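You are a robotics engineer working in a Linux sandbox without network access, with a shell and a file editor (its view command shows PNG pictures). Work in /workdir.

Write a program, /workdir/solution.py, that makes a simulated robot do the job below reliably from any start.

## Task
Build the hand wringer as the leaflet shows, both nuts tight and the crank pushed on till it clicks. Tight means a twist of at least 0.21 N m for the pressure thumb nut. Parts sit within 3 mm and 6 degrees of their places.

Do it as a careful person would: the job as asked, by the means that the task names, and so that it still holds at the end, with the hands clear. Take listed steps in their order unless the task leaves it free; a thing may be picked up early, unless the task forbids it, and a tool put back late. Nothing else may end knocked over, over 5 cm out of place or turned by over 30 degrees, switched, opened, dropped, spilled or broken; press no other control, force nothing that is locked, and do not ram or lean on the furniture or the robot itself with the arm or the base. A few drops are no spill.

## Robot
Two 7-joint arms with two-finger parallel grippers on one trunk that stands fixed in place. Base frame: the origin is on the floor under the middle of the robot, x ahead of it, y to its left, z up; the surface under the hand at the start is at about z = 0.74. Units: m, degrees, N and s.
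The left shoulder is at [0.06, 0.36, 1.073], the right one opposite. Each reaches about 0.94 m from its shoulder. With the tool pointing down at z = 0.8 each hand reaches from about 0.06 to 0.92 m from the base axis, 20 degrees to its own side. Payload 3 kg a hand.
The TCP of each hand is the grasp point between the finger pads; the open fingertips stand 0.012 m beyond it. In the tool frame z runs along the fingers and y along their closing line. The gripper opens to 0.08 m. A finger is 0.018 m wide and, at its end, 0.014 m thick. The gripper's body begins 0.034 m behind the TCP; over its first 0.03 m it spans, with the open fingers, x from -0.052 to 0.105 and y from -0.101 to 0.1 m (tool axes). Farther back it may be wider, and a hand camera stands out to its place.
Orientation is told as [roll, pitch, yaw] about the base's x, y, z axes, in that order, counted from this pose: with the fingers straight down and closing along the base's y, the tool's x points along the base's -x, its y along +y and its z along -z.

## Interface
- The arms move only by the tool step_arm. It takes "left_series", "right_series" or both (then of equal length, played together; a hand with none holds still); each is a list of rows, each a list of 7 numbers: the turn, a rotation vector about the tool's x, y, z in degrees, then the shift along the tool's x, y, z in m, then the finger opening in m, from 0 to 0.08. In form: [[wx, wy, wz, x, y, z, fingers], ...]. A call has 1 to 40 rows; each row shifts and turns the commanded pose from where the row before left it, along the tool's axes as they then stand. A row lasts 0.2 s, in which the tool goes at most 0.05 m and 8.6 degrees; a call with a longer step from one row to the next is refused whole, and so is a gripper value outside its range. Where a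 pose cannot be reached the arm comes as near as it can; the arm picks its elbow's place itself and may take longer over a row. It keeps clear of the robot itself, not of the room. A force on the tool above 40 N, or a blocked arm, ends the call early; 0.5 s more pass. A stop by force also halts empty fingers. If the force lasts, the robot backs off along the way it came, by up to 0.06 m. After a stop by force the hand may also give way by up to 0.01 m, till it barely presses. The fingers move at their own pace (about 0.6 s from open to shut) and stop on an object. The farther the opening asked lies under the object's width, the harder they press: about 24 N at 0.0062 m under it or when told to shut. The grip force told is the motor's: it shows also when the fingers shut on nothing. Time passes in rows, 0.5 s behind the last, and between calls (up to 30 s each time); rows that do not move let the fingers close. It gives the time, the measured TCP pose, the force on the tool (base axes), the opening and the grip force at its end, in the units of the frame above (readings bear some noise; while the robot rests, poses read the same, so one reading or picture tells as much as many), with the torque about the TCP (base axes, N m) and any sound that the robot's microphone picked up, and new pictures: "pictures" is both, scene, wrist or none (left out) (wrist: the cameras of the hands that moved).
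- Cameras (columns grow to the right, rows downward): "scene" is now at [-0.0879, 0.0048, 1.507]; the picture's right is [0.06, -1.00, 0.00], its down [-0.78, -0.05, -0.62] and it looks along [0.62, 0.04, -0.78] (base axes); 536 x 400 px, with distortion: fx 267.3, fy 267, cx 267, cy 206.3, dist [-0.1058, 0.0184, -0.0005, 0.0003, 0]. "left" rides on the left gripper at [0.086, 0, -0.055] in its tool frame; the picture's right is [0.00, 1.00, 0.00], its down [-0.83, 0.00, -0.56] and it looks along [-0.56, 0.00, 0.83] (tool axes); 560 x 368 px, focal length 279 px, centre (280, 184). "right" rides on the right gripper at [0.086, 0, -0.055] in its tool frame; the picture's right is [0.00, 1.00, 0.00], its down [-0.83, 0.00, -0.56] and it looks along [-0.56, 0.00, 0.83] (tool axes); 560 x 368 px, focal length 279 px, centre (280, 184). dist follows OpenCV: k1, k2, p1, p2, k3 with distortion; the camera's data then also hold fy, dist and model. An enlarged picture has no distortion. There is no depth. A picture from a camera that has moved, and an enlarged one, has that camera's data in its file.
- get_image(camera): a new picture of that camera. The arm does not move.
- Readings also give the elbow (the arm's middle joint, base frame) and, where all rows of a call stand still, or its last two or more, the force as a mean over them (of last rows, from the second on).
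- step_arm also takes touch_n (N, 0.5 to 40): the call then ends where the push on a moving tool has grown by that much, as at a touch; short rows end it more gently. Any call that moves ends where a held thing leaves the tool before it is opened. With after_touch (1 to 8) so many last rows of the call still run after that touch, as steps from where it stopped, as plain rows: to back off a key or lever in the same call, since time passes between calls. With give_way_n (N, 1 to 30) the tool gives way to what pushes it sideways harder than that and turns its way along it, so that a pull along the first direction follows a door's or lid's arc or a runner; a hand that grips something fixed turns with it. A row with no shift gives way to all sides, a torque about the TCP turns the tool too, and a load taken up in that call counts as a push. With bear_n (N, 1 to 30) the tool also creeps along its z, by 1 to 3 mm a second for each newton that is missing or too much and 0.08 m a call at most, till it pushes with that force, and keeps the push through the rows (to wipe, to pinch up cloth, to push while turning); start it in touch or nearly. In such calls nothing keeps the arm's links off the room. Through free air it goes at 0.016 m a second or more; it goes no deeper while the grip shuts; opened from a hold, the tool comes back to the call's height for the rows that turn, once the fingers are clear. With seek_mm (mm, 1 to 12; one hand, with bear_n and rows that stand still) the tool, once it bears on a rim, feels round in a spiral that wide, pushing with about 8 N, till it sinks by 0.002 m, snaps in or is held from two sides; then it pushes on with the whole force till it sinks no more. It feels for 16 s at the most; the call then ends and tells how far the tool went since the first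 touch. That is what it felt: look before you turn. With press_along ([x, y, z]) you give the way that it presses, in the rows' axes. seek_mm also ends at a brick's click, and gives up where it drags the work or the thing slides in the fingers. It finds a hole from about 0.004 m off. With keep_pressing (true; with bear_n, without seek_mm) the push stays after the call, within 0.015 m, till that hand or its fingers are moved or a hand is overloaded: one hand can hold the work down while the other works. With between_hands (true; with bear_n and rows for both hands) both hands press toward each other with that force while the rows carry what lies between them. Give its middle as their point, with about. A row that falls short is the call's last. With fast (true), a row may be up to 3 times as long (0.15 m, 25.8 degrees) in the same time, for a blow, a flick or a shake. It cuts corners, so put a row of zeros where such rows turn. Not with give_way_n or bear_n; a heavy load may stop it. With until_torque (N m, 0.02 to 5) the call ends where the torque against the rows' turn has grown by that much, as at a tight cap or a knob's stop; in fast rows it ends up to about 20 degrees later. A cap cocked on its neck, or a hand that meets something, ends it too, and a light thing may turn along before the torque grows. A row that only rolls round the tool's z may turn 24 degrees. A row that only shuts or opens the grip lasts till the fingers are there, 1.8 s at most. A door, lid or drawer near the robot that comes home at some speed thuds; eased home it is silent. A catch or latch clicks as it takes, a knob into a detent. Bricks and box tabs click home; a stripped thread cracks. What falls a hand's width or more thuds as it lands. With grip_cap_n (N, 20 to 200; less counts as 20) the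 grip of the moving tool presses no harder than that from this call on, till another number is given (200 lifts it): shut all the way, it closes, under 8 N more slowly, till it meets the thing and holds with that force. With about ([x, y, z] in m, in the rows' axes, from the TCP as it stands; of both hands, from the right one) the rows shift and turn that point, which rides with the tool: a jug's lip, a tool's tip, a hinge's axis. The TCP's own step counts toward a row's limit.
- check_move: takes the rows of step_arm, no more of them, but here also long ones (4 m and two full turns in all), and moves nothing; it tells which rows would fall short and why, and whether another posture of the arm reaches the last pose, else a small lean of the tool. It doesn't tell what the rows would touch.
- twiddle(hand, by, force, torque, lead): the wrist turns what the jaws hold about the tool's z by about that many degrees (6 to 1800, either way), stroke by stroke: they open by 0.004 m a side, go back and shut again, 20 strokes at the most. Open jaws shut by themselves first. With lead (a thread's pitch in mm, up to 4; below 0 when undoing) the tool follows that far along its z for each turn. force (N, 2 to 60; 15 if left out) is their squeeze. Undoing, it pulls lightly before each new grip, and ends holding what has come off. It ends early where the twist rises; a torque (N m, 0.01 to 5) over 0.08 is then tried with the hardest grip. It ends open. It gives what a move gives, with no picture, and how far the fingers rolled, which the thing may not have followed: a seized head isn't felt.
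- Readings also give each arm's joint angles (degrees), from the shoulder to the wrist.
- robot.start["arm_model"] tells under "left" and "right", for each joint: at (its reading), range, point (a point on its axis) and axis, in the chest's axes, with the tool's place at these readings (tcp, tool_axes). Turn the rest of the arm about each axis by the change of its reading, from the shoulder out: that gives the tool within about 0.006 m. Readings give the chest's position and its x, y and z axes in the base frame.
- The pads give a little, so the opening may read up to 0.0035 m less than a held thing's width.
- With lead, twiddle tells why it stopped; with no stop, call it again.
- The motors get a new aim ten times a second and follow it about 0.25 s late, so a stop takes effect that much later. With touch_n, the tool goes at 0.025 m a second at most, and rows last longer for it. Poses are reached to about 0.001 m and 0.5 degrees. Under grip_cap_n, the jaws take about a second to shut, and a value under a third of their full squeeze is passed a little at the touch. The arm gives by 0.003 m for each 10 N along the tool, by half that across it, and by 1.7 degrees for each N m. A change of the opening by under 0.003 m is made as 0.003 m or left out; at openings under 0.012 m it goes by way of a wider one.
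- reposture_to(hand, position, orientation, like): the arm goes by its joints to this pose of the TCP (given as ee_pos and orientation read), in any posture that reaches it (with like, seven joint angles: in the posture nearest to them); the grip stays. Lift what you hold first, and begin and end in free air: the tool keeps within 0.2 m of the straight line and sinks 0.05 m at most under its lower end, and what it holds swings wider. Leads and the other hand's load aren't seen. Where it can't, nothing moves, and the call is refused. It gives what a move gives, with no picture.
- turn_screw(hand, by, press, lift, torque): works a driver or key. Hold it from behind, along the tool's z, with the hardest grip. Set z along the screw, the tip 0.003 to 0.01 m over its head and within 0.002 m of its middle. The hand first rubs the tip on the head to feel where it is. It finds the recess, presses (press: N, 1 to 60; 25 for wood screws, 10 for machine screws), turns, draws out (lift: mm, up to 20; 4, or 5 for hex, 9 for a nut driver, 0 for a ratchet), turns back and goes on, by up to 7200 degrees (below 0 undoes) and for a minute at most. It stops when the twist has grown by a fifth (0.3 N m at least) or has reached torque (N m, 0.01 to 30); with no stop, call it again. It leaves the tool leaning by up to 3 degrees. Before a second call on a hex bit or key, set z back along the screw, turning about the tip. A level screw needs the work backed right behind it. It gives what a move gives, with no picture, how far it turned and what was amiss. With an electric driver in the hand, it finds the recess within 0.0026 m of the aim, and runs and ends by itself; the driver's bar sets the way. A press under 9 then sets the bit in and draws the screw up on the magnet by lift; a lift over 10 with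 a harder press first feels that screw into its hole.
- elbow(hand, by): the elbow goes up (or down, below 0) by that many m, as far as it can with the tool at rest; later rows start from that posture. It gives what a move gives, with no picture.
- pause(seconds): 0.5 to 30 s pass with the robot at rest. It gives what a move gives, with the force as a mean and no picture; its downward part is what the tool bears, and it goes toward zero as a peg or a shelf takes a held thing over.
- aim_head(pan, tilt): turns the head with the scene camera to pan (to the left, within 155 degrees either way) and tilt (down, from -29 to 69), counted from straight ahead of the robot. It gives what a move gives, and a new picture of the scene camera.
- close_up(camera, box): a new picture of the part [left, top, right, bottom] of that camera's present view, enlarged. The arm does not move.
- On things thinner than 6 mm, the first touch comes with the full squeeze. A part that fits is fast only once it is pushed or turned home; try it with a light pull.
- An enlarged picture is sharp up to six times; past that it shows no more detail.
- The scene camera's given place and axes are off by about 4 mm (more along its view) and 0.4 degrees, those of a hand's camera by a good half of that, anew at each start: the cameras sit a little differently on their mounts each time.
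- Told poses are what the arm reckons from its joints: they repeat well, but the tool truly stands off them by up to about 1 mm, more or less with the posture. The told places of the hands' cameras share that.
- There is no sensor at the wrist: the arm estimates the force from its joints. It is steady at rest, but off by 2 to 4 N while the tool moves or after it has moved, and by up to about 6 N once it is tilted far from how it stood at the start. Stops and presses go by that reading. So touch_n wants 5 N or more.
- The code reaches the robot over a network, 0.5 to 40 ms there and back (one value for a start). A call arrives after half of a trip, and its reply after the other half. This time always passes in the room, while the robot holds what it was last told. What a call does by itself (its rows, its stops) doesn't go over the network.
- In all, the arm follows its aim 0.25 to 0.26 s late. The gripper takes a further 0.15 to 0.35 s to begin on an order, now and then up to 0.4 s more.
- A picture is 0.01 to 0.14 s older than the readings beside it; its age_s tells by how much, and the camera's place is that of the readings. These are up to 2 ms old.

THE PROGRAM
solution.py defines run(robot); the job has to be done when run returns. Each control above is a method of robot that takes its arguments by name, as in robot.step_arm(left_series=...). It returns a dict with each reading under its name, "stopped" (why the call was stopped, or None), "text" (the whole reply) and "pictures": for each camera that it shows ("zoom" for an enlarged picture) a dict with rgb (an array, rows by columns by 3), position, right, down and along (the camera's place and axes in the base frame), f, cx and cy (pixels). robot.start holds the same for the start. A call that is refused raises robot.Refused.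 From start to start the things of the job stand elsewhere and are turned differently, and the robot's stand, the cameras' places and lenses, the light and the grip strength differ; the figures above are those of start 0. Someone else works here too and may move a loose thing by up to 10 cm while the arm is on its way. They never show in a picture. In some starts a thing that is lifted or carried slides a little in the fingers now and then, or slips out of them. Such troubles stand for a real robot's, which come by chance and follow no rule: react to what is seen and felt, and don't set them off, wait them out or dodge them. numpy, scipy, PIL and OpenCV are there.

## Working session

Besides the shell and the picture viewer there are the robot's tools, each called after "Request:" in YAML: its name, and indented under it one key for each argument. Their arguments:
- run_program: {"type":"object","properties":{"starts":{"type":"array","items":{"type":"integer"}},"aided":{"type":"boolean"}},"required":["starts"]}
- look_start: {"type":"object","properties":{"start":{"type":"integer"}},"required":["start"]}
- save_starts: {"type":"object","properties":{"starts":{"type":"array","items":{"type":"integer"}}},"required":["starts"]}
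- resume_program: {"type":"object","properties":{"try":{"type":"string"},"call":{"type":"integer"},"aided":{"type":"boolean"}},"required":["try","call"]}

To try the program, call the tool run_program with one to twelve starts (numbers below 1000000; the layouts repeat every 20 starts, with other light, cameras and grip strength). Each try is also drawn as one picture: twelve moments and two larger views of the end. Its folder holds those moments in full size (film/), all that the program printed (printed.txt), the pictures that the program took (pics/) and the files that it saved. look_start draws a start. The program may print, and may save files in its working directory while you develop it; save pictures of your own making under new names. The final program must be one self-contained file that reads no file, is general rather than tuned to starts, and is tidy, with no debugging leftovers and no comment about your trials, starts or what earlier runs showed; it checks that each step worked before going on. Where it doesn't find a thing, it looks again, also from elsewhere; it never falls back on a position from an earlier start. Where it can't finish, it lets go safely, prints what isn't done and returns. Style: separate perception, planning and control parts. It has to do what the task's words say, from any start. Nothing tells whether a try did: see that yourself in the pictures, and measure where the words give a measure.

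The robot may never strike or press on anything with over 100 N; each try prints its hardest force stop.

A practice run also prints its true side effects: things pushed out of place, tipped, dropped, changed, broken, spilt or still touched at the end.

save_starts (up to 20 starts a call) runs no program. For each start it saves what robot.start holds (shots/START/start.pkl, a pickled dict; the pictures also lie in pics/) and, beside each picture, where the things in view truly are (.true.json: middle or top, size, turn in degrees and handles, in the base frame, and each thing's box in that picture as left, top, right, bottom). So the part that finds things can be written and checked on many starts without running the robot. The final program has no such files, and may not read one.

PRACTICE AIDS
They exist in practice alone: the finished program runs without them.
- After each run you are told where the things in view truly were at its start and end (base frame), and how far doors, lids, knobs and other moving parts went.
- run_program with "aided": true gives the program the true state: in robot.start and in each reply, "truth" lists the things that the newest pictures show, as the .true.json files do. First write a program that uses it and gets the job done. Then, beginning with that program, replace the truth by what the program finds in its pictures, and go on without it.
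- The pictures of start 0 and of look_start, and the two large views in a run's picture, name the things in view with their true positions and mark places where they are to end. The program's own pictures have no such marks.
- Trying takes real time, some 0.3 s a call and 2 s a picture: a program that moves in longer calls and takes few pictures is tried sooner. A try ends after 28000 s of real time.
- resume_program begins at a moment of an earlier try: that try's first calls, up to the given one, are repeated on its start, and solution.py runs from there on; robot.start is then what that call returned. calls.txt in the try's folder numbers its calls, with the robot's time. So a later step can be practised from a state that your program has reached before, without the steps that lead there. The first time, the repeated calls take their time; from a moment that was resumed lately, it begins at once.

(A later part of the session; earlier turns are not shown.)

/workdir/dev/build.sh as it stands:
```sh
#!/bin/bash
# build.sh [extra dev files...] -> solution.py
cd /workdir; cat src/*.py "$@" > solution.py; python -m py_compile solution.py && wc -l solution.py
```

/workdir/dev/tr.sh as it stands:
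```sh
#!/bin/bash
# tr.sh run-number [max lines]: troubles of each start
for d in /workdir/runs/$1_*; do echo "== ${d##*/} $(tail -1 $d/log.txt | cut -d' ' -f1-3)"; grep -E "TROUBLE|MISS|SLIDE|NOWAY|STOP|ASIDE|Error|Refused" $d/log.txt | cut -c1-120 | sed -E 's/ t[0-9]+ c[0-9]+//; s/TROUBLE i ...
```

Request:
resume_program:
  try: "025_start73"
  call: 134

```text
start 73: the program ran to its end; ended at 354 s after 94 calls; force stops 0; side effects: none; picture: runs/026_start73/film.png
truly, at the start (base frame, m): wringer bed middle [0.463, -0.055, 0.815], turned 128.0 degrees; lower bearing block middle [0.629, 0.153, 0.759], turned -141.0 degrees; middle bearing block middle [0.398, 0.243, 0.767], turned -90.0 degrees; top bearing block middle [0.398, 0.299, 0.758], turned -90.0 degrees; rubber buffer middle [0.336, 0.115, 0.746], turned -150.0 degrees; lower bearing block middle [0.635, -0.163, 0.759], turned 38.0 degrees; middle bearing block middle [0.401, -0.312, 0.767], turned -88.0 degrees; top bearing block middle [0.404, -0.367, 0.758], turned -88.0 degrees; rubber buffer middle [0.405, -0.443, 0.755], turned -92.0 degrees; drip tray middle [0.488, -0.289, 0.756], turned -88.0 degrees; cream drive roller middle [0.569, -0.342, 0.767], turned 2.0 degrees; red top roller middle [0.564, 0.28, 0.767], turned 0.0 degrees; top bar middle [0.485, 0.28, 0.755], turned -90.0 degrees; pressure thumb nut middle [0.296, 0.043, 0.747], turned 61.0 degrees; pressure thumb nut middle [0.335, -0.44, 0.756], turned 30.0 degrees; crank middle [0.493, -0.43, 0.759], turned 69.0 degrees
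truly, at the end (base frame, m): wringer bed middle [0.463, -0.055, 0.815], turned 128.0 degrees; lower bearing block middle [0.402, 0.022, 0.779], turned 129.0 degrees; middle bearing block middle [0.398, 0.243, 0.767], turned -90.0 degrees; top bearing block middle [0.398, 0.299, 0.758], turned -90.0 degrees; rubber buffer middle [0.336, 0.115, 0.746], turned -150.0 degrees; lower bearing block middle [0.524, -0.132, 0.779], turned 129.0 degrees; middle bearing block middle [0.401, -0.312, 0.767], turned -88.0 degrees; top bearing block middle [0.404, -0.367, 0.758], turned -88.0 degrees; rubber buffer middle [0.405, -0.443, 0.755], turned -92.0 degrees; drip tray middle [0.488, -0.289, 0.756], turned -88.0 degrees; cream drive roller middle [0.569, -0.342, 0.767], turned 2.0 degrees; red top roller middle [0.564, 0.28, 0.767], turned 0.0 degrees; top bar middle [0.485, 0.28, 0.755], turned -90.0 degrees; pressure thumb nut middle [0.296, 0.043, 0.747], turned 61.0 degrees; pressure thumb nut middle [0.335, -0.44, 0.756], turned 30.0 degrees; crank middle [0.493, -0.43, 0.759], turned 69.0 degrees
cpu 27 MB 140 misses 0 troubles 0
```

```bash
cd /workdir; grep -E "SHOVE|WAY|creep|recognise" runs/026_start73/log.txt | cut -c1-190 | head -30; dev/build.sh dev/dbg.py
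```

```text
[139 t188 c2]   k001 recognise 1 lowbl -> lowbl q=1.01 [ 641.64 -121.44  748.67] d [ 0.2  -0.13  0.22 -0.    0.01 -0.05] flat
[139 t188 c2] NOWAY advance
[139 t188 c4] NOWAY relay
[141 t201 c10] SHOVE lowbl left [656.18 -68.46 758.75] [ 637.54 -138.    758.75] 20
[144 t210 c10]   creep free [ 1.22  0.46 -0.25 -0.   -0.   -0.1 ] F [0.9 0.8 0.7] w 0.0
[145 t215 c10]   creep free [-0.44  0.   -0.05 -0.   -0.   -0.1 ] F [1.  1.3 0.6] w 0.0
[153 t230 c12]   k002 recognise 1 lowbl -> lowbl q=1.09 [ 629.25 -169.08  748.8 ] d [ 3.18 10.43  0.13  0.05 -0.05 25.96] flat
[153 t230 c12] NOWAY advance
[154 t230 c18] WAY relay right pick [ 0.63 -0.17  0.76] yaw 157 lean 15 open 0.058 w 0.038 cost 1.5 end [0.57 0.03 0.76] yaw 138 lean 15 open 0.058 cost 1.3
[159 t246 c18]   creep free [-0.13 -0.29 -0.5  -0.09 -0.12 -0.21] F [-1.8  0.7  1.2] w 0.0581
[160 t247 c18]   creep free [-0.64  0.27 -0.3  -0.18 -0.08  0.26] F [-0.6 -0.1 -0.6] w 0.0581
[167 t257 c19]   creep free [ 0.35  0.53  0.68  0.06 -0.24  0.13] F [-1.2  0.7 -0.5] w 0.038
[168 t259 c19]   creep free [-0.35  0.03  0.78  0.13 -0.17  0.13] F [-0.8  0.8  1.9] w 0.038
[176 t272 c20]   k005 recognise 1 lowbl -> lowbl q=0.99 [570.47  28.47 748.29] d [ 0.78 -1.59  0.11 -0.12  0.18  0.21] flat
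[176 t272 c20] NOWAY advance
[177 t272 c24] WAY relay left pick [0.57 0.03 0.76] yaw -132 lean 30 open 0.074 w 0.054 cost 2.0 end [0.57 0.04 0.77] yaw 72 lean 60 open 0.074 cost 4.0
[182 t285 c24]   creep free [-0.09 -0.16  0.67 -0.17  0.01 -0.06] F [-0.2  0.3  0.8] w 0.0739
[183 t287 c24]   creep free [-0.19  0.74 -0.23 -0.17  0.01 -0.06] F [-0.3  0.8 -0.9] w 0.0739
[190 t301 c24]   creep free [ 0.07  1.    0.02 -0.05  0.12  0.15] F [ 1.5 -0.1 -0.2] w 0.0535
[191 t302 c24]   creep free [ 1.07  0.1   0.72 -0.06  0.07  0.14] F [ 1.4 -1.   2.9] w 0.0535
[198 t311 c25]   k008 recognise 1 lowbl -> lowbl q=1.11 [570.44  30.37 758.91] d [-0.64  0.28  0.67  0.14 -0.02 -0.38] flat
[199 t311 c25] WAY advance left pick [0.57 0.03 0.78] yaw -18 lean 0 open 0.038 w 0.018 cost 0.5 end [ 0.52 -0.13  0.8 ] yaw -141 lean 0 open 0.038 cost 0.5
[204 t318 c25]   creep free [-0.47 -0.59  0.46  0.27  0.1   0.32] F [0.1 0.9 1.3] w 0.0373
[205 t320 c25]   creep free [ 0.53  0.1  -0.54 -0.23  0.16 -0.18] F [0.6 1.4 0.5] w 0.0373
[217 t336 c26]   creep free [-0.16 -0.2  -0.32 -0.12  0.13  0.13] F [-0.6  0.9 -0.2] w 0.0178
[218 t339 c26]   creep free [ 0.01 -0.05  0.27  0.    0.    0.  ] F [ 0.3  1.5 -0.4] w 0.0178
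2642 solution.py
```

```bash
cd /workdir; rm -rf /tmp/src_027; cp -r src /tmp/src_027; df -h /workdir | tail -1
```

```text
/dev/vda        252G  8.1G   74G  10% /
```

Request:
run_program:
  starts: [74,75,76,77,78,79,80,81,82,83]

```text
start 74: the program ran to its end; ended at 1225 s after 785 calls; force stops 0; side effects: none; picture: runs/027_start74/film.png
truly, at the start (base frame, m): wringer bed middle [0.617, 0.048, 0.815], turned -60.0 degrees; lower bearing block middle [0.434, 0.246, 0.768], turned -69.0 degrees; middle bearing block middle [0.498, 0.308, 0.767], turned -94.0 degrees; top bearing block middle [0.502, 0.364, 0.758], turned -94.0 degrees; rubber buffer middle [0.471, 0.444, 0.755], turned 96.0 degrees; lower bearing block middle [0.578, -0.122, 0.759], turned -104.0 degrees; middle bearing block middle [0.498, -0.253, 0.767], turned -90.0 degrees; top bearing block middle [0.498, -0.309, 0.758], turned -90.0 degrees; rubber buffer middle [0.498, -0.365, 0.755], turned -90.0 degrees; drip tray middle [0.585, -0.234, 0.756], turned -90.0 degrees; cream drive roller middle [0.664, -0.29, 0.767], turned 0.0 degrees; red top roller middle [0.666, 0.333, 0.767], turned -4.0 degrees; top bar middle [0.602, 0.365, 0.755], turned 89.0 degrees; pressure thumb nut middle [0.383, 0.363, 0.747], turned 22.0 degrees; pressure thumb nut middle [0.421, -0.087, 0.747], turned 100.0 degrees; crank middle [0.584, -0.375, 0.759], turned 67.0 degrees
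truly, at the end (base frame, m): wringer bed middle [0.617, 0.048, 0.815], turned -60.0 degrees; lower bearing block middle [0.567, 0.133, 0.779], turned 120.0 degrees; middle bearing block middle [0.567, 0.133, 0.816], turned 120.0 degrees; top bearing block middle [0.567, 0.133, 0.843], turned 120.0 degrees; rubber buffer middle [0.568, 0.133, 0.858], turned -60.0 degrees; lower bearing block middle [0.666, -0.037, 0.779], turned -60.0 degrees; middle bearing block middle [0.666, -0.038, 0.816], turned -60.0 degrees; drip tray middle [0.616, 0.048, 0.767], turned -60.0 degrees; cream drive roller middle [0.613, 0.054, 0.797], turned 30.0 degrees; red top roller middle [0.617, 0.046, 0.834], turned 30.0 degrees; top bar middle [0.617, 0.048, 0.87], turned 120.0 degrees; pressure thumb nut middle [0.552, 0.123, 0.883], turned -47.0 degrees; pressure thumb nut middle [0.681, -0.028, 0.883], turned 55.0 degrees; crank middle [0.54, 0.173, 0.776], turned 30.0 degrees
cpu 79 MB 419 misses 1 troubles 0

start 75: the program ran to its end; ended at 1251 s after 801 calls; force stops 0; side effects: none; picture: runs/027_start75/film.png
truly, at the start (base frame, m): wringer bed middle [0.599, 0.001, 0.815], turned 80.0 degrees; lower bearing block middle [0.426, 0.04, 0.759], turned -101.0 degrees; middle bearing block middle [0.532, 0.309, 0.767], turned -163.0 degrees; top bearing block middle [0.509, 0.388, 0.758], turned 67.0 degrees; rubber buffer middle [0.44, 0.395, 0.755], turned -141.0 degrees; lower bearing block middle [0.483, 0.14, 0.759], turned -42.0 degrees; middle bearing block middle [0.498, -0.253, 0.767], turned -90.0 degrees; top bearing block middle [0.488, -0.342, 0.758], turned 85.0 degrees; rubber buffer middle [0.501, -0.388, 0.755], turned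 94.0 degrees; drip tray middle [0.585, -0.234, 0.756], turned -90.0 degrees; cream drive roller middle [0.664, -0.29, 0.767], turned 0.0 degrees; red top roller middle [0.674, 0.319, 0.767], turned -6.0 degrees; top bar middle [0.595, 0.328, 0.755], turned -96.0 degrees; pressure thumb nut middle [0.464, 0.324, 0.756], turned -88.0 degrees; pressure thumb nut middle [0.366, -0.239, 0.747], turned 117.0 degrees; crank middle [0.584, -0.375, 0.759], turned 67.0 degrees
truly, at the end (base frame, m): wringer bed middle [0.599, 0.001, 0.815], turned 80.0 degrees; lower bearing block middle [0.583, -0.096, 0.779], turned -99.0 degrees; middle bearing block middle [0.615, 0.098, 0.816], turned -100.0 degrees; top bearing block middle [0.614, 0.098, 0.843], turned 81.0 degrees; rubber buffer middle [0.614, 0.098, 0.858], turned -99.0 degrees; lower bearing block middle [0.615, 0.098, 0.779], turned 81.0 degrees; middle bearing block middle [0.583, -0.096, 0.816], turned -100.0 degrees; drip tray middle [0.599, 0.001, 0.767], turned -99.0 degrees; cream drive roller middle [0.598, -0.007, 0.797], turned -10.0 degrees; red top roller middle [0.598, 0.001, 0.834], turned -9.0 degrees; top bar middle [0.598, 0.001, 0.87], turned -99.0 degrees; pressure thumb nut middle [0.597, 0.101, 0.883], turned -121.0 degrees; pressure thumb nut middle [0.6, -0.099, 0.883], turned 137.0 degrees; crank middle [0.585, -0.146, 0.779], turned 170.0 degrees
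cpu 74 MB 412 misses 1 troubles 0

start 76: the program ran to its end; ended at 1330 s after 881 calls; force stops 0; side effects: none; picture: runs/027_start76/film.png
truly, at the start (base frame, m): wringer bed middle [0.523, 0.096, 0.815], turned 5.0 degrees; lower bearing block middle [0.326, 0.403, 0.759], turned -171.0 degrees; middle bearing block middle [0.456, 0.364, 0.767], turned -87.0 degrees; top bearing block middle [0.454, 0.42, 0.758], turned -87.0 degrees; rubber buffer middle [0.552, 0.204, 0.746], turned 14.0 degrees; lower bearing block middle [0.376, -0.05, 0.759], turned 80.0 degrees; middle bearing block middle [0.442, -0.208, 0.767], turned -88.0 degrees; top bearing block middle [0.444, -0.264, 0.758], turned -88.0 degrees; rubber buffer middle [0.446, -0.32, 0.755], turned -88.0 degrees; drip tray middle [0.528, -0.186, 0.756], turned -88.0 degrees; cream drive roller middle [0.609, -0.24, 0.767], turned 2.0 degrees; red top roller middle [0.621, 0.409, 0.767], turned 3.0 degrees; top bar middle [0.541, 0.405, 0.755], turned -87.0 degrees; pressure thumb nut middle [0.365, 0.227, 0.747], turned -64.0 degrees; pressure thumb nut middle [0.341, 0.032, 0.747], turned 146.0 degrees; crank middle [0.532, -0.327, 0.759], turned 69.0 degrees
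truly, at the end (base frame, m): wringer bed middle [0.523, 0.096, 0.815], turned 5.0 degrees; lower bearing block middle [0.426, 0.088, 0.779], turned -175.0 degrees; middle bearing block middle [0.424, 0.088, 0.816], turned -175.0 degrees; top bearing block middle [0.425, 0.087, 0.843], turned -175.0 degrees; lower bearing block middle [0.62, 0.105, 0.779], turned 5.0 degrees; middle bearing block middle [0.62, 0.105, 0.816], turned 5.0 degrees; top bearing block middle [0.621, 0.104, 0.843], turned 5.0 degrees; rubber buffer middle [0.62, 0.105, 0.858], turned 5.0 degrees; drip tray middle [0.524, 0.096, 0.767], turned -175.0 degrees; cream drive roller middle [0.515, 0.096, 0.797], turned -85.0 degrees; red top roller middle [0.523, 0.096, 0.834], turned 95.0 degrees; top bar middle [0.522, 0.096, 0.87], turned 5.0 degrees; pressure thumb nut middle [0.427, 0.07, 0.883], turned -107.0 degrees; pressure thumb nut middle [0.619, 0.123, 0.883], turned 130.0 degrees; crank middle [0.376, 0.083, 0.776], turned 95.0 degrees; striped t-shirt middle [0.568, -0.66, 0.772], its own corners (two of the hem, then the upper outer ends) [[0.489, -0.665, 0.741], [0.561, -0.656, 0.741], [0.618, -0.759, 0.741], [0.514, -0.584, 0.741]], the middle of its top edge [0.652, -0.683, 0.745], 20% lying open
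cpu 82 MB 419 misses 1 troubles 1

start 77: the program ran to its end; ended at 1409 s after 933 calls; force stops 0; side effects: none; picture: runs/027_start77/film.png
truly, at the start (base frame, m): wringer bed middle [0.564, -0.006, 0.815], turned 5.0 degrees; lower bearing block middle [0.561, 0.122, 0.759], turned 28.0 degrees; middle bearing block middle [0.506, 0.316, 0.767], turned -89.0 degrees; top bearing block middle [0.505, 0.372, 0.758], turned -89.0 degrees; rubber buffer middle [0.687, 0.098, 0.746], turned 17.0 degrees; lower bearing block middle [0.374, -0.298, 0.764], turned -97.0 degrees; middle bearing block middle [0.512, -0.245, 0.767], turned 56.0 degrees; top bearing block middle [0.519, -0.311, 0.758], turned 0.0 degrees; rubber buffer middle [0.498, -0.365, 0.755], turned -90.0 degrees; drip tray middle [0.585, -0.234, 0.756], turned -90.0 degrees; cream drive roller middle [0.664, -0.29, 0.767], turned 0.0 degrees; red top roller middle [0.672, 0.356, 0.767], turned 1.0 degrees; top bar middle [0.592, 0.354, 0.755], turned -89.0 degrees; pressure thumb nut middle [0.419, 0.252, 0.756], turned 43.0 degrees; pressure thumb nut middle [0.488, -0.114, 0.747], turned 51.0 degrees; crank middle [0.584, -0.375, 0.759], turned 67.0 degrees
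truly, at the end (base frame, m): wringer bed middle [0.564, -0.006, 0.815], turned 5.0 degrees; lower bearing block middle [0.662, 0.003, 0.779], turned 5.0 degrees; middle bearing block middle [0.662, 0.002, 0.816], turned -175.0 degrees; top bearing block middle [0.662, 0.002, 0.843], turned -176.0 degrees; rubber buffer middle [0.662, 0.002, 0.858], turned 6.0 degrees; lower bearing block middle [0.466, -0.014, 0.779], turned 5.0 degrees; middle bearing block middle [0.466, -0.014, 0.816], turned 5.0 degrees; top bearing block middle [0.466, -0.014, 0.843], turned 5.0 degrees; drip tray middle [0.565, -0.006, 0.767], turned -175.0 degrees; cream drive roller middle [0.557, -0.006, 0.797], turned 95.0 degrees; red top roller middle [0.564, -0.005, 0.834], turned 95.0 degrees; top bar middle [0.564, -0.006, 0.87], turned 5.0 degrees; pressure thumb nut middle [0.66, 0.02, 0.883], turned -20.0 degrees; pressure thumb nut middle [0.468, -0.032, 0.883], turned -23.0 degrees; crank middle [0.418, -0.018, 0.776], turned 95.0 degrees
cpu 117 MB 419 misses 0 troubles 3

start 78: the program ran to its end; ended at 1283 s after 798 calls; force stops 0; side effects: none; picture: runs/027_start78/film.png
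truly, at the start (base frame, m): wringer bed middle [0.626, 0.024, 0.815], turned 62.0 degrees; lower bearing block middle [0.533, 0.469, 0.766], turned 49.0 degrees; middle bearing block middle [0.589, 0.279, 0.767], turned -25.0 degrees; top bearing block middle [0.564, 0.353, 0.758], turned -79.0 degrees; rubber buffer middle [0.511, 0.25, 0.755], turned -52.0 degrees; lower bearing block middle [0.458, -0.238, 0.768], turned -10.0 degrees; middle bearing block middle [0.541, -0.252, 0.767], turned -93.0 degrees; top bearing block middle [0.555, -0.312, 0.758], turned -151.0 degrees; rubber buffer middle [0.556, -0.387, 0.755], turned 1.0 degrees; drip tray middle [0.629, -0.238, 0.756], turned -93.0 degrees; cream drive roller middle [0.705, -0.299, 0.767], turned -3.0 degrees; red top roller middle [0.731, 0.368, 0.767], turned 11.0 degrees; top bar middle [0.653, 0.352, 0.755], turned -79.0 degrees; pressure thumb nut middle [0.44, 0.076, 0.747], turned -150.0 degrees; pressure thumb nut middle [0.438, -0.15, 0.749], turned -5.0 degrees; crank middle [0.62, -0.379, 0.759], turned 63.0 degrees
truly, at the end (base frame, m): wringer bed middle [0.626, 0.024, 0.815], turned 62.0 degrees; lower bearing block middle [0.672, 0.112, 0.779], turned 62.0 degrees; middle bearing block middle [0.672, 0.112, 0.816], turned 62.0 degrees; top bearing block middle [0.671, 0.112, 0.843], turned -118.0 degrees; rubber buffer middle [0.671, 0.111, 0.858], turned 63.0 degrees; lower bearing block middle [0.581, -0.062, 0.779], turned 63.0 degrees; middle bearing block middle [0.581, -0.063, 0.816], turned 63.0 degrees; top bearing block middle [0.581, -0.063, 0.843], turned -117.0 degrees; rubber buffer middle [0.58, -0.062, 0.858], turned 63.0 degrees; drip tray middle [0.627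, 0.025, 0.767], turned -118.0 degrees; cream drive roller middle [0.623, 0.018, 0.797], turned -27.0 degrees; red top roller middle [0.626, 0.024, 0.834], turned -27.0 degrees; top bar middle [0.625, 0.024, 0.87], turned -118.0 degrees; pressure thumb nut middle [0.655, 0.12, 0.883], turned -177.0 degrees; pressure thumb nut middle [0.596, -0.071, 0.883], turned -161.0 degrees; crank middle [0.578, -0.116, 0.797], turned 152.0 degrees
cpu 98 MB 419 misses 1 troubles 0

start 79: the program ran to its end; ended at 1321 s after 868 calls; force stops 0; side effects: none; picture: runs/027_start79/film.png
truly, at the start (base frame, m): wringer bed middle [0.635, 0.17, 0.815], turned -90.0 degrees; lower bearing block middle [0.762, 0.248, 0.759], turned 43.0 degrees; middle bearing block middle [0.564, 0.437, 0.767], turned -89.0 degrees; top bearing block middle [0.562, 0.532, 0.758], turned -43.0 degrees; rubber buffer middle [0.481, 0.2, 0.746], turned 45.0 degrees; lower bearing block middle [0.455, -0.214, 0.768], turned 34.0 degrees; middle bearing block middle [0.548, -0.103, 0.767], turned -90.0 degrees; top bearing block middle [0.548, -0.159, 0.758], turned -90.0 degrees; rubber buffer middle [0.54, -0.206, 0.755], turned -107.0 degrees; drip tray middle [0.635, -0.084, 0.756], turned -90.0 degrees; cream drive roller middle [0.714, -0.141, 0.767], turned 0.0 degrees; red top roller middle [0.73, 0.477, 0.767], turned 1.0 degrees; top bar middle [0.651, 0.476, 0.755], turned -89.0 degrees; pressure thumb nut middle [0.437, 0.347, 0.747], turned 59.0 degrees; pressure thumb nut middle [0.541, 0.066, 0.747], turned -120.0 degrees; crank middle [0.634, -0.225, 0.759], turned 67.0 degrees
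truly, at the end (base frame, m): wringer bed middle [0.634, 0.17, 0.815], turned -90.0 degrees; lower bearing block middle [0.633, 0.269, 0.779], turned 90.0 degrees; middle bearing block middle [0.633, 0.268, 0.816], turned -90.0 degrees; top bearing block middle [0.633, 0.268, 0.843], turned -90.0 degrees; lower bearing block middle [0.634, 0.072, 0.779], turned -90.0 degrees; middle bearing block middle [0.634, 0.072, 0.816], turned -90.0 degrees; rubber buffer middle [0.634, 0.268, 0.858], turned -89.0 degrees; drip tray middle [0.634, 0.169, 0.767], turned -90.0 degrees; cream drive roller middle [0.633, 0.162, 0.797], turned 180.0 degrees; red top roller middle [0.633, 0.171, 0.834], turned 0.0 degrees; top bar middle [0.634, 0.17, 0.87], turned -90.0 degrees; pressure thumb nut middle [0.652, 0.072, 0.883], turned -26.0 degrees; pressure thumb nut middle [0.616, 0.268, 0.883], turned 164.0 degrees; crank middle [0.643, 0.023, 0.778], turned 180.0 degrees
cpu 86 MB 409 misses 1 troubles 1

start 80: the program ran to its end; ended at 1304 s after 846 calls; force stops 0; side effects: none; picture: runs/027_start80/film.png
truly, at the start (base frame, m): wringer bed middle [0.501, 0.084, 0.815], turned -77.0 degrees; lower bearing block middle [0.753, 0.445, 0.759], turned -84.0 degrees; middle bearing block middle [0.448, 0.343, 0.767], turned -90.0 degrees; top bearing block middle [0.448, 0.399, 0.758], turned -90.0 degrees; rubber buffer middle [0.39, 0.268, 0.755], turned -165.0 degrees; lower bearing block middle [0.378, 0.05, 0.759], turned 113.0 degrees; middle bearing block middle [0.448, -0.203, 0.767], turned -90.0 degrees; top bearing block middle [0.448, -0.259, 0.758], turned -90.0 degrees; rubber buffer middle [0.448, -0.315, 0.755], turned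 -90.0 degrees; drip tray middle [0.535, -0.184, 0.756], turned -90.0 degrees; cream drive roller middle [0.615, -0.24, 0.767], turned 0.0 degrees; red top roller middle [0.614, 0.38, 0.767], turned 0.0 degrees; top bar middle [0.535, 0.38, 0.755], turned -90.0 degrees; pressure thumb nut middle [0.352, 0.153, 0.747], turned 81.0 degrees; pressure thumb nut middle [0.347, -0.023, 0.747], turned 77.0 degrees; crank middle [0.535, -0.325, 0.759], turned 67.0 degrees
truly, at the end (base frame, m): wringer bed middle [0.5, 0.084, 0.815], turned -77.0 degrees; lower bearing block middle [0.478, 0.18, 0.779], turned -77.0 degrees; middle bearing block middle [0.478, 0.18, 0.816], turned -77.0 degrees; top bearing block middle [0.477, 0.18, 0.843], turned -77.0 degrees; rubber buffer middle [0.478, 0.18, 0.858], turned -76.0 degrees; lower bearing block middle [0.523, -0.011, 0.779], turned 103.0 degrees; middle bearing block middle [0.523, -0.012, 0.816], turned -77.0 degrees; top bearing block middle [0.522, -0.012, 0.843], turned -77.0 degrees; drip tray middle [0.5, 0.085, 0.767], turned -77.0 degrees; cream drive roller middle [0.502, 0.077, 0.797], turned -167.0 degrees; red top roller middle [0.5, 0.084, 0.834], turned 13.0 degrees; top bar middle [0.501, 0.084, 0.87], turned -77.0 degrees; pressure thumb nut middle [0.46, 0.175, 0.883], turned -15.0 degrees; pressure thumb nut middle [0.54, -0.007, 0.883], turned 30.0 degrees; crank middle [0.533, -0.059, 0.776], turned -167.0 degrees; striped t-shirt middle [0.568, -0.66, 0.772], its own corners (two of the hem, then the upper outer ends) [[0.489, -0.665, 0.741], [0.561, -0.656, 0.741], [0.618, -0.759, 0.741], [0.514, -0.584, 0.741]], the middle of its top edge [0.652, -0.683, 0.745], 20% lying open
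cpu 81 MB 415 misses 2 troubles 0

start 81: the program ran to its end; ended at 1476 s after 1013 calls; force stops 0; side effects: none; picture: runs/027_start81/film.png
truly, at the start (base frame, m): wringer bed middle [0.644, 0.195, 0.815], turned -106.0 degrees; lower bearing block middle [0.468, 0.109, 0.759], turned 179.0 degrees; middle bearing block middle [0.549, 0.465, 0.767], turned -90.0 degrees; top bearing block middle [0.549, 0.521, 0.758], turned -90.0 degrees; rubber buffer middle [0.442, 0.525, 0.752], turned 35.0 degrees; lower bearing block middle [0.493, 0.301, 0.759], turned 6.0 degrees; middle bearing block middle [0.553, -0.101, 0.767], turned -90.0 degrees; top bearing block middle [0.554, -0.157, 0.758], turned -90.0 degrees; rubber buffer middle [0.577, -0.24, 0.755], turned 162.0 degrees; drip tray middle [0.64, -0.081, 0.756], turned -90.0 degrees; cream drive roller middle [0.72, -0.137, 0.767], turned 0.0 degrees; red top roller middle [0.715, 0.5, 0.767], turned 0.0 degrees; top bar middle [0.636, 0.501, 0.755], turned -90.0 degrees; pressure thumb nut middle [0.431, 0.42, 0.747], turned -9.0 degrees; pressure thumb nut middle [0.548, 0.032, 0.747], turned -32.0 degrees; crank middle [0.641, -0.222, 0.759], turned 67.0 degrees
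truly, at the end (base frame, m): wringer bed middle [0.644, 0.195, 0.815], turned -106.0 degrees; lower bearing block middle [0.616, 0.101, 0.779], turned 74.0 degrees; middle bearing block middle [0.671, 0.29, 0.816], turned -106.0 degrees; top bearing block middle [0.671, 0.289, 0.843], turned -106.0 degrees; rubber buffer middle [0.67, 0.289, 0.858], turned 74.0 degrees; lower bearing block middle [0.671, 0.29, 0.779], turned 74.0 degrees; middle bearing block middle [0.616, 0.101, 0.816], turned 74.0 degrees; top bearing block middle [0.617, 0.1, 0.843], turned 74.0 degrees; rubber buffer middle [0.617, 0.101, 0.858], turned -106.0 degrees; drip tray middle [0.643, 0.194, 0.767], turned -106.0 degrees; cream drive roller middle [0.642, 0.188, 0.797], turned -16.0 degrees; red top roller middle [0.643, 0.195, 0.834], turned -16.0 degrees; top bar middle [0.643, 0.195, 0.87], turned -106.0 degrees; pressure thumb nut middle [0.634, 0.096, 0.883], turned -121.0 degrees; pressure thumb nut middle [0.653, 0.294, 0.883], turned -35.0 degrees; crank middle [0.604, 0.054, 0.776], turned 164.0 degrees
cpu 106 MB 415 misses 1 troubles 3

start 82: the program ran to its end; ended at 1631 s after 1095 calls; force stops 0; side effects: none; picture: runs/027_start82/film.png
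truly, at the start (base frame, m): wringer bed middle [0.69, 0.041, 0.815], turned -6.0 degrees; lower bearing block middle [0.526, 0.276, 0.759], turned -23.0 degrees; middle bearing block middle [0.648, 0.293, 0.767], turned -90.0 degrees; top bearing block middle [0.669, 0.38, 0.758], turned 44.0 degrees; rubber buffer middle [0.596, 0.422, 0.755], turned -144.0 degrees; lower bearing block middle [0.821, -0.101, 0.759], turned 61.0 degrees; middle bearing block middle [0.648, -0.253, 0.767], turned -90.0 degrees; top bearing block middle [0.673, -0.316, 0.758], turned 12.0 degrees; rubber buffer middle [0.648, -0.365, 0.755], turned -90.0 degrees; drip tray middle [0.735, -0.234, 0.756], turned -90.0 degrees; cream drive roller middle [0.815, -0.29, 0.767], turned 0.0 degrees; red top roller middle [0.814, 0.33, 0.767], turned 0.0 degrees; top bar middle [0.735, 0.33, 0.755], turned -90.0 degrees; pressure thumb nut middle [0.54, 0.351, 0.749], turned -117.0 degrees; pressure thumb nut middle [0.624, -0.469, 0.747], turned 10.0 degrees; crank middle [0.735, -0.375, 0.759], turned 67.0 degrees
truly, at the end (base frame, m): wringer bed middle [0.69, 0.041, 0.815], turned -6.0 degrees; lower bearing block middle [0.592, 0.052, 0.779], turned -6.0 degrees; middle bearing block middle [0.788, 0.031, 0.816], turned 174.0 degrees; top bearing block middle [0.788, 0.031, 0.843], turned -6.0 degrees; rubber buffer middle [0.787, 0.03, 0.858], turned -5.0 degrees; lower bearing block middle [0.788, 0.031, 0.779], turned 174.0 degrees; middle bearing block middle [0.592, 0.051, 0.816], turned -6.0 degrees; top bearing block middle [0.591, 0.051, 0.843], turned -6.0 degrees; drip tray middle [0.689, 0.041, 0.767], turned -6.0 degrees; cream drive roller middle [0.683, 0.043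, 0.797], turned 84.0 degrees; red top roller middle [0.69, 0.04, 0.834], turned 84.0 degrees; top bar middle [0.689, 0.04, 0.87], turned -6.0 degrees; pressure thumb nut middle [0.789, 0.049, 0.883], turned -164.0 degrees; pressure thumb nut middle [0.59, 0.033, 0.883], turned 28.0 degrees; crank middle [0.544, 0.057, 0.776], turned 84.0 degrees
cpu 161 MB 415 misses 2 troubles 7

start 83: the program ran to its end; ended at 1210 s after 780 calls; force stops 0; side effects: none; picture: runs/027_start83/film.png
truly, at the start (base frame, m): wringer bed middle [0.547, 0.094, 0.815], turned 100.0 degrees; lower bearing block middle [0.36, 0.519, 0.768], turned -76.0 degrees; middle bearing block middle [0.442, 0.374, 0.767], turned -12.0 degrees; top bearing block middle [0.448, 0.449, 0.758], turned -90.0 degrees; rubber buffer middle [0.338, 0.228, 0.746], turned 137.0 degrees; lower bearing block middle [0.389, -0.308, 0.768], turned -143.0 degrees; middle bearing block middle [0.452, -0.161, 0.767], turned -87.0 degrees; top bearing block middle [0.455, -0.217, 0.758], turned -87.0 degrees; rubber buffer middle [0.457, -0.273, 0.755], turned -87.0 degrees; drip tray middle [0.538, -0.138, 0.756], turned -87.0 degrees; cream drive roller middle [0.62, -0.191, 0.767], turned 3.0 degrees; red top roller middle [0.614, 0.43, 0.767], turned 0.0 degrees; top bar middle [0.535, 0.43, 0.755], turned -90.0 degrees; pressure thumb nut middle [0.489, 0.277, 0.747], turned 25.0 degrees; pressure thumb nut middle [0.335, 0.1, 0.747], turned -20.0 degrees; crank middle [0.544, -0.279, 0.759], turned 69.0 degrees
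truly, at the end (base frame, m): wringer bed middle [0.546, 0.094, 0.815], turned 100.0 degrees; lower bearing block middle [0.53, 0.191, 0.779], turned -80.0 degrees; middle bearing block middle [0.529, 0.191, 0.816], turned 100.0 degrees; top bearing block middle [0.53, 0.191, 0.843], turned -80.0 degrees; rubber buffer middle [0.53, 0.191, 0.858], turned 99.0 degrees; lower bearing block middle [0.563, -0.003, 0.779], turned 100.0 degrees; middle bearing block middle [0.563, -0.003, 0.816], turned -80.0 degrees; drip tray middle [0.546, 0.095, 0.767], turned -80.0 degrees; cream drive roller middle [0.548, 0.087, 0.797], turned -170.0 degrees; red top roller middle [0.546, 0.093, 0.834], turned 10.0 degrees; top bar middle [0.546, 0.093, 0.87], turned -80.0 degrees; pressure thumb nut middle [0.581, 0.0, 0.883], turned -40.0 degrees; pressure thumb nut middle [0.512, 0.187, 0.883], turned 1.0 degrees; crank middle [0.588, -0.048, 0.784], turned -170.0 degrees; striped t-shirt middle [0.568, -0.611, 0.772], its own corners (two of the hem, then the upper outer ends) [[0.489, -0.615, 0.741], [0.561, -0.607, 0.741], [0.617, -0.709, 0.741], [0.513, -0.534, 0.741]], the middle of its top edge [0.652, -0.633, 0.745], 20% lying open; wringer bar board middle [0.499, 0.43, 0.747], turned -90.0 degrees
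cpu 82 MB 412 misses 1 troubles 0
```

```bash
cd /workdir; dev/tr.sh 027 | cut -c1-200; cat runs/027_start74/printed.txt | tail -5; ls runs/027_start74 | grep -v "^k\|^state"
```

```text
== 027_start74 [785 t1225 c79]
[289] MISS topbl depth 53.0; 
== 027_start75 [801 t1251 c74]
[229] MISS midbl depth 75.2; 
== 027_start76 [881 t1330 c82]
[93]   STOP stopped in row 3 (right hand): the held thing left the tool; the commanded pose is now the measured; [94] T the lower left the fingers; [222] SLIDE crero 1.3; [331] SLIDE redro 1.06; [462]
== 027_start77 [933 t1409 c117]
[177] SLIDE crero 0.85; [381] NOWAY advance; [393]   STOP stopped in row 11 (left hand): the held thing left the tool; the commanded pose is now the measure; [394] TROUBLE in lay_down : the rubber buf
== 027_start78 [798 t1283 c98]
[108] MISS lowbl depth 113.5; 
== 027_start79 [868 t1321 c86]
[125] T the drip tray is no longer under the hand; [138] NOWAY advance; [215] SLIDE crero 0.82; [335] SLIDE redro -1.3; [439] MISS rubbu depth 20.0; 
== 027_start80 [846 t1304 c81]
[291] MISS topbl depth 39.1; [358] MISS rubbu depth 21.2; 
== 027_start81 [1013 t1476 c106]
[100]   STOP stopped in row 4 (left hand): the held thing left the tool; the commanded pose is now the measured; [101] T the lower left the fingers; [131] NOWAY advance; [218] NOWAY advance; [265] SLI
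== 027_start82 [1095 t1631 c161]
[104] MISS lowbl depth 112.3; [206] MISS midbl depth 74.9; [356]   STOP stopped in row 10 (right hand): the held thing left the tool; the commanded pose is now the measur; [357] T the rubber buffer le
== 027_start83 [780 t1210 c82]
[418] MISS topba depth 24.6; 
cpu 79 MB 419 misses 1 troubles 0
calls.txt
film
film.png
log.txt
pics
printed.txt
solution.py
```

View /workdir/runs/027_start75/film.png

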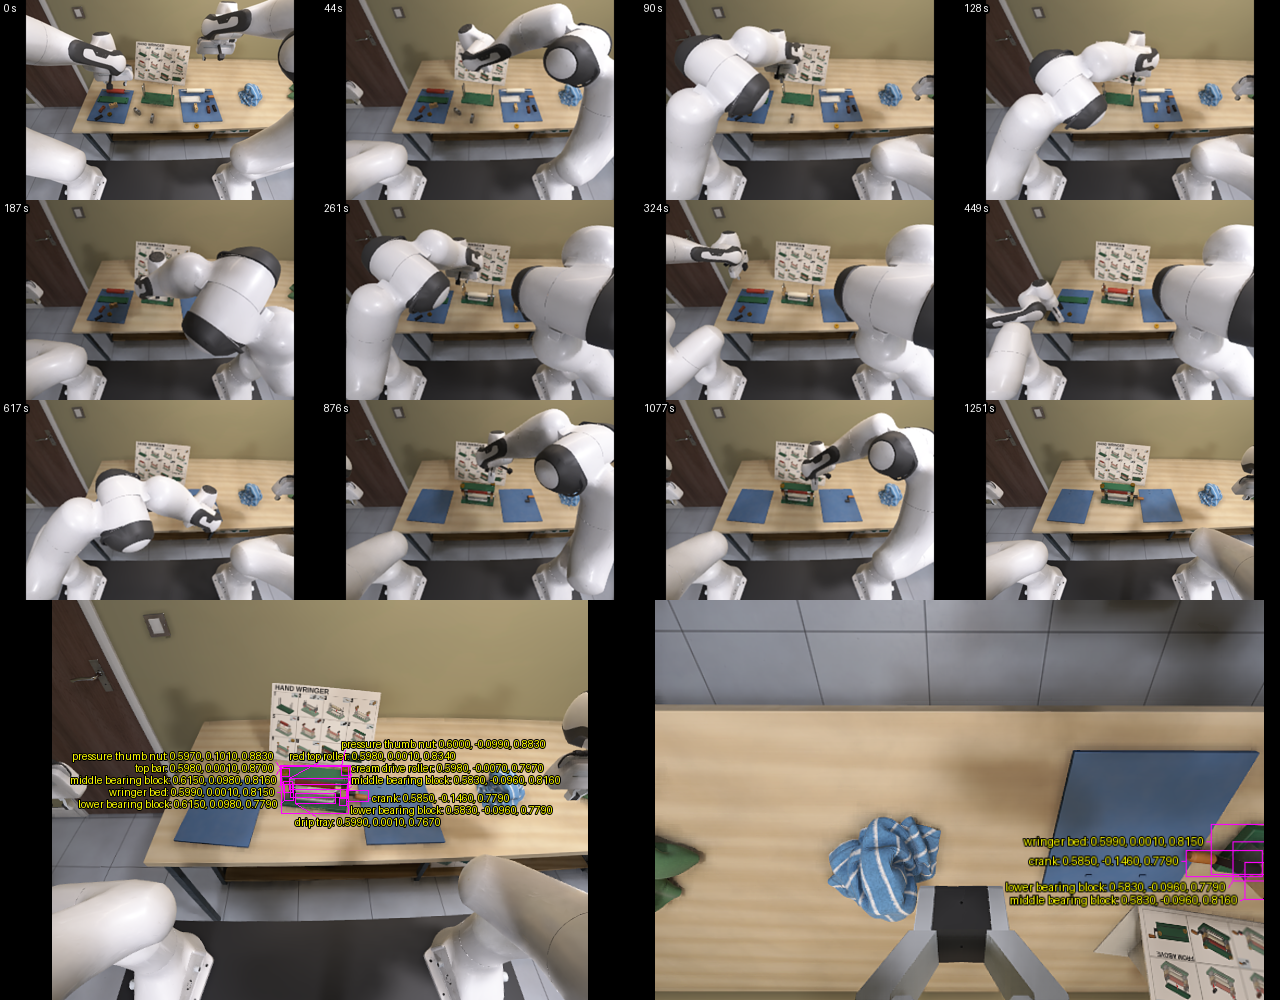

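```bash
cd /workdir; for s in 77 81 82 76 79; do echo "== $s"; grep -E "TROUBLE|RETRIEVE|NOTTHERE|NOWAY|SHOVE|ASIDE|MISS|CLICK|stock|WAY relay" runs/027_start$s/log.txt | cut -c1-170; done
```

```text
== 77
[48 t46 c18] k013 stock topba:1.23 dritr:1.21 thunu:1.26 rubbu:1.23 midbl:1.20 crero:1.05 topbl:1.19 rubbu:1.17 redro:1.01 topbl:1.14 cracr:1.12 midbl:1.11 lowbl:1.07 thu
[381 t508 c62] NOWAY advance
[382 t508 c66] WAY relay left pick [0.69 0.1  0.75] yaw 17 lean 0 open 0.074 w 0.054 cost 1.1 end [0.54 0.14 0.75] yaw -60 lean 0 open 0.074 cost 0.9
[394 t530 c66] TROUBLE in lay_down : the rubber buffer left the fingers
[397 t541 c66] RETRIEVE rubbu [614.26 116.08 918.73]
[419 t550 c70] k111 stock topba:1.26 rubbu:1.23 thunu:1.13 thunu:1.08 cracr:1.08 missing []
[438 t575 c71] TROUBLE in advance : the rubber buffer left the fingers
[441 t581 c71] RETRIEVE rubbu [633.21 112.47 889.24]
[463 t591 c75] k115 stock topba:1.17 rubbu:1.23 thunu:1.22 thunu:1.21 cracr:1.11 missing []
[581 t743 c94] TROUBLE in advance : the thumb nut left the fingers
[584 t748 c94] RETRIEVE thunu [419.42 252.73 786.67]
[606 t756 c96] k145 stock thunu:1.27 cracr:1.09 missing []
[928 t1399 c117] CLICK 15 [-4.3 -1.2 -0.6] [152.4   42.93  63.24]
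== 81
[52 t45 c20] k013 stock dritr:1.25 topba:1.22 rubbu:1.24 rubbu:1.24 crero:1.08 topbl:1.22 topbl:1.20 thunu:1.19 midbl:1.18 redro:1.03 midbl:1.13 thunu:1.11 lowbl:1.10 cra
[101 t124 c25] TROUBLE in advance : the lower bearing block left the fingers
[104 t129 c25] RETRIEVE lowbl [467.65 109.15 904.43]
[126 t139 c33] k026 stock dritr:1.23 topba:1.20 redro:1.11 crero:1.08 thunu:1.21 rubbu:1.20 midbl:1.19 rubbu:1.18 thunu:1.18 topbl:1.17 topbl:1.17 midbl:1.14 cracr:1.11 l
[131 t151 c34] NOWAY advance
[133 t157 c36] WAY relay right pick [0.42 0.09 0.76] yaw 165 lean 55 open 0.074 w 0.054 cost 2.8 end [0.48 0.19 0.77] yaw 72 lean 35 open 0.074 cost 2.1
[218 t274 c42] NOWAY advance
[219 t274 c42] WAY relay right pick [ 0.72 -0.12  0.77] yaw 90 lean 15 open 0.056 w 0.036 cost 0.9 end [0.48 0.22 0.76] yaw 120 lean 15 open 0.056 cost 0.9
[295 t378 c49] TROUBLE in advance : the middle bearing block left the fingers
[298 t384 c49] RETRIEVE midbl [548.58 464.06 796.18]
[320 t393 c56] k069 stock topba:1.22 topbl:1.24 redro:1.08 rubbu:1.23 rubbu:1.22 midbl:1.21 topbl:1.18 thunu:1.17 midbl:1.16 cracr:1.13 thunu:1.08 missing []
[483 t616 c72] MISS topbl depth 54.0 lead 55
[928 t1378 c101] TROUBLE in advance : the crank left the fingers
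[931 t1389 c101] RETRIEVE cracr [638.44 -66.22 925.61]
[953 t1397 c103] k187 stock cracr:1.00 missing []
[997 t1453 c106] NOCLICK 15 [-2.8 -6.5 -2.4] [152.45 -44.01  62.3 ]
[1008 t1466 c106] CLICK 28 [-2.1 -6.4 -1.7] [152.09   0.92  64.21]
== 82
[48 t47 c14] k013 stock dritr:1.28 topba:1.25 rubbu:1.26 crero:1.10 rubbu:1.25 midbl:1.22 topbl:1.22 topbl:1.21 redro:1.06 thunu:1.19 thunu:1.19 cracr:1.14 midbl:1.12 low
[104 t135 c23] MISS lowbl depth 112.3 lead 129
[206 t259 c30] MISS midbl depth 74.9 lead 91
[357 t459 c46] TROUBLE in advance : the rubber buffer left the fingers
[360 t464 c47] RETRIEVE rubbu [ 629.45 -230.62  924.43]
[382 t473 c51] k102 stock topba:1.25 rubbu:1.23 rubbu:1.21 thunu:1.18 thunu:1.17 cracr:1.09 missing []
[429 t537 c55] TROUBLE in advance : the rubber buffer left the fingers
[432 t542 c55] RETRIEVE rubbu [713.12 182.27 927.88]
[454 t551 c59] k115 stock topba:1.10 rubbu:1.25 thunu:1.21 cracr:1.14 thunu:1.03 missing []
[460 t561 c60] NOWAY advance
[461 t561 c64] WAY relay left pick [0.69 0.23 0.76] yaw 15 lean 0 open 0.074 w 0.054 cost 1.0 end [ 0.63 -0.07  0.75] yaw -132 lean 0 open 0.074 cost 1.0
[595 t748 c77] TROUBLE in advance : the thumb nut left the fingers
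[598 t754 c77] RETRIEVE thunu [761.77  84.07 931.86]
[620 t761 c80] k149 stock thunu:1.23 cracr:1.15 missing []
[626 t773 c82] NOWAY advance
[627 t773 c95] WAY relay left pick [0.73 0.11 0.76] yaw -90 lean 15 open 0.049 w 0.029 cost 1.0 end [ 0.61 -0.08  0.76] yaw 30 lean 15 open 0.049 cost 1.6
[639 t802 c95] TROUBLE in lay_down : the thumb nut left the fingers
[642 t808 c95] RETRIEVE thunu [727.42 106.55 891.37]
[664 t817 c97] k153 stock thunu:1.08 cracr:1.08 missing []
[670 t827 c98] NOWAY advance
[671 t827 c112] WAY relay left pick [0.68 0.12 0.75] yaw -86 lean 5 open 0.049 w 0.029 cost 0.5 end [ 0.61 -0.07  0.75] yaw -60 lean 5 open 0.049 cost 0.5
[693 t874 c113] NOWAY advance
[695 t885 c120] WAY relay left pick [ 0.6  -0.08  0.76] yaw -167 lean 55 open 0.049 w 0.029 cost 2.8 end [ 0.56 -0.08  0.77] yaw 6 lean 35 open 0.049 cost 2.4
[703 t900 c120] TROUBLE in take : the fingers did not close on the thumb nut
[711 t914 c121] NOWAY advance
[712 t914 c127] WAY relay right pick [ 0.61 -0.08  0.76] yaw 197 lean 55 open 0.049 w 0.029 cost 3.5 end [ 0.61 -0.08  0.77] yaw 30 lean 35 open 0.049 cost 2.0
[720 t936 c127] TROUBLE in take : the fingers did not close on the thumb nut
[733 t967 c138] NOWAY advance
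[734 t967 c147] WAY relay right pick [ 0.64 -0.07  0.76] yaw 36 lean 30 open 0.049 w 0.029 cost 1.9 end [ 0.6  -0.08  0.76] yaw 186 lean 60 open 0.049 cost 3.3
[746 t993 c147] TROUBLE in lay_down : the thumb nut left the fingers
[749 t998 c147] RETRIEVE thunu [647.57 -61.04 933.83]
[771 t1008 c149] k165 stock thunu:1.21 cracr:1.13 missing []
[1090 t1620 c161] CLICK 15 [-6.8  2.9  0.6] [152.4   42.87  63.17]
== 76
[48 t45 c14] k013 stock dritr:1.22 topba:1.21 rubbu:1.27 topbl:1.25 redro:1.09 thunu:1.23 rubbu:1.23 thunu:1.23 topbl:1.22 midbl:1.20 midbl:1.19 crero:0.99 cracr:1.09 low
[94 t113 c19] TROUBLE in advance : the lower bearing block left the fingers
[97 t122 c19] RETRIEVE lowbl [325.41 402.38 789.15]
[119 t132 c27] k025 stock topba:1.25 dritr:1.23 redro:1.11 thunu:1.23 rubbu:1.23 rubbu:1.23 topbl:1.21 thunu:1.20 topbl:1.18 midbl:1.17 crero:1.00 midbl:1.14 cracr:1.12 l
[462 t584 c59] MISS rubbu depth 21.4 lead 37
[863 t1304 c82] NOCLICK 15 [-4.6  2.1 -0.8] [155.6   42.66  63.1 ]
[875 t1317 c82] CLICK 28 [-7.6  2.2 -0.7] [153.1   -0.59  63.89]
== 79
[50 t48 c20] k013 stock topba:1.24 dritr:1.23 crero:1.10 lowbl:1.23 thunu:1.23 rubbu:1.22 redro:1.05 topbl:1.20 midbl:1.18 topbl:1.18 rubbu:1.14 midbl:1.10 thunu:1.09 cra
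[125 t162 c31] TROUBLE in advance : the drip tray is no longer under the hand
[138 t183 c32] NOWAY advance
[139 t183 c32] WAY relay left pick [ 0.64 -0.11  0.77] yaw -90 lean 0 open 0.023 w 0.003 cost 3.3 end [0.49 0.11 0.76] yaw -70 lean 0 open 0.023 cost 3.2
[439 t582 c63] MISS rubbu depth 20.0 lead 37
[863 t1311 c86] CLICK 15 [ 2.3 -4.7 -0.4] [154.9   43.87  62.31]
```

```bash
cd /workdir; for s in 74 75 76 77 78 79 80 81 82 83; do echo "== $s $(grep -E 'CLICK' runs/027_start$s/log.txt | cut -d']' -f2 | cut -c1-12 | tr '\n' ' ') | $(grep WRING runs/027_start$s/log.txt | awk '{print $5}' | tr '\n' ' ') | $(grep 'SEATED thunu' runs/027_start$s/log.txt | sed 's/.*s=[0-9.]* \[//' | awk '{printf "%s ",$3}')"; done; grep -h "heard" runs/027_*/log.txt | sed 's/.*heard/heard/' | cut -c1-60 | sort | uniq -c
```

```text
== 74  CLICK 15 [-  | 0.3 0.0 0.9 0.9 0.6 0.0 0.0 0.9 0.6 0.6 0.9 0.9 0.9  | 8.15 4.53 0.66 0.49 7.75 4.86 1.07 0.56 0.49 0.25 
== 75  NOCLICK 15   CLICK 28 [-  | 0.0 0.0 0.4 0.4 0.8 0.0 0.0 0.8 0.8 0.8 0.4 0.4 0.4  | 7.81 5.49 1.61 0.22 7.51 4.15 0.21 0.03 0.26 1.27 
== 76  NOCLICK 15   CLICK 28 [-  | 0.0 0.0 0.6 0.6 0.6 0.3 0.0 0.6 0.6 0.6 0.6 0.6 0.6  | 8.46 4.51 0.99 0.57 7.93 4.5 0.68 0.15 0.61 0.2 
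== 77  CLICK 15 [-  | 0.0 0.0 0.7 0.7 0.7 0.0 0.4 0.7 0.7 0.7 0.7 0.7 0.7  | 5.79 1.42 -1.37 0.25 7.56 2.83 -0.74 -0.99 0.78 0.75 
== 78  CLICK 15 [-  | 0.0 0.0 0.7 0.7 0.5 0.0 0.0 0.7 0.7 0.7 0.5 0.5 0.5  | 7.72 4.4 0.53 0.28 7.69 3.94 0.1 0.16 0.65 0.07 
== 79  CLICK 15 [   | 0.0 0.0 0.9 0.9 0.6 0.0 0.0 0.9 0.6 0.6 0.6 0.6 0.6  | 7.65 4.65 0.64 0.31 8.05 4.64 0.9 0.5 0.25 0.1 
== 80  CLICK 15 [   | 0.0 0.0 0.6 0.6 0.6 0.0 0.4 1.0 1.0 1.0 1.0 1.0 1.0 1.0 1.0 1.0  | 8.7 5.38 1.78 -2.51 7.94 4.66 0.99 0.35 0.21 -2.54 0.34 0.38 
== 81  NOCLICK 15   CLICK 28 [-  | 0.0 0.0 0.9 0.9 0.9 0.0 0.0 0.9 0.9 0.9 0.9 0.9 0.9  | 7.53 4.37 0.56 0.09 7.43 4.03 -0.12 -0.28 0.28 0.14 
== 82  CLICK 15 [-  | 0.0 0.0 0.8 0.8 0.8 0.0 0.0 0.8 0.8 0.8 0.8 0.8 0.8  | 7.85 4.23 0.66 0.15 8.73 5.73 1.37 1.34 0.6 0.32 
== 83  CLICK 15 [   | 0.0 0.0 0.7 0.7 0.7 0.0 0.0 0.7 0.7 0.7 0.7 0.7 0.7  | 7.81 4.9 0.5 0.84 8.06 4.89 1.2 0.85 0.37 0.38 
     10 heard: snap
      4 heard: thud
      1 heard: thud, thud
```

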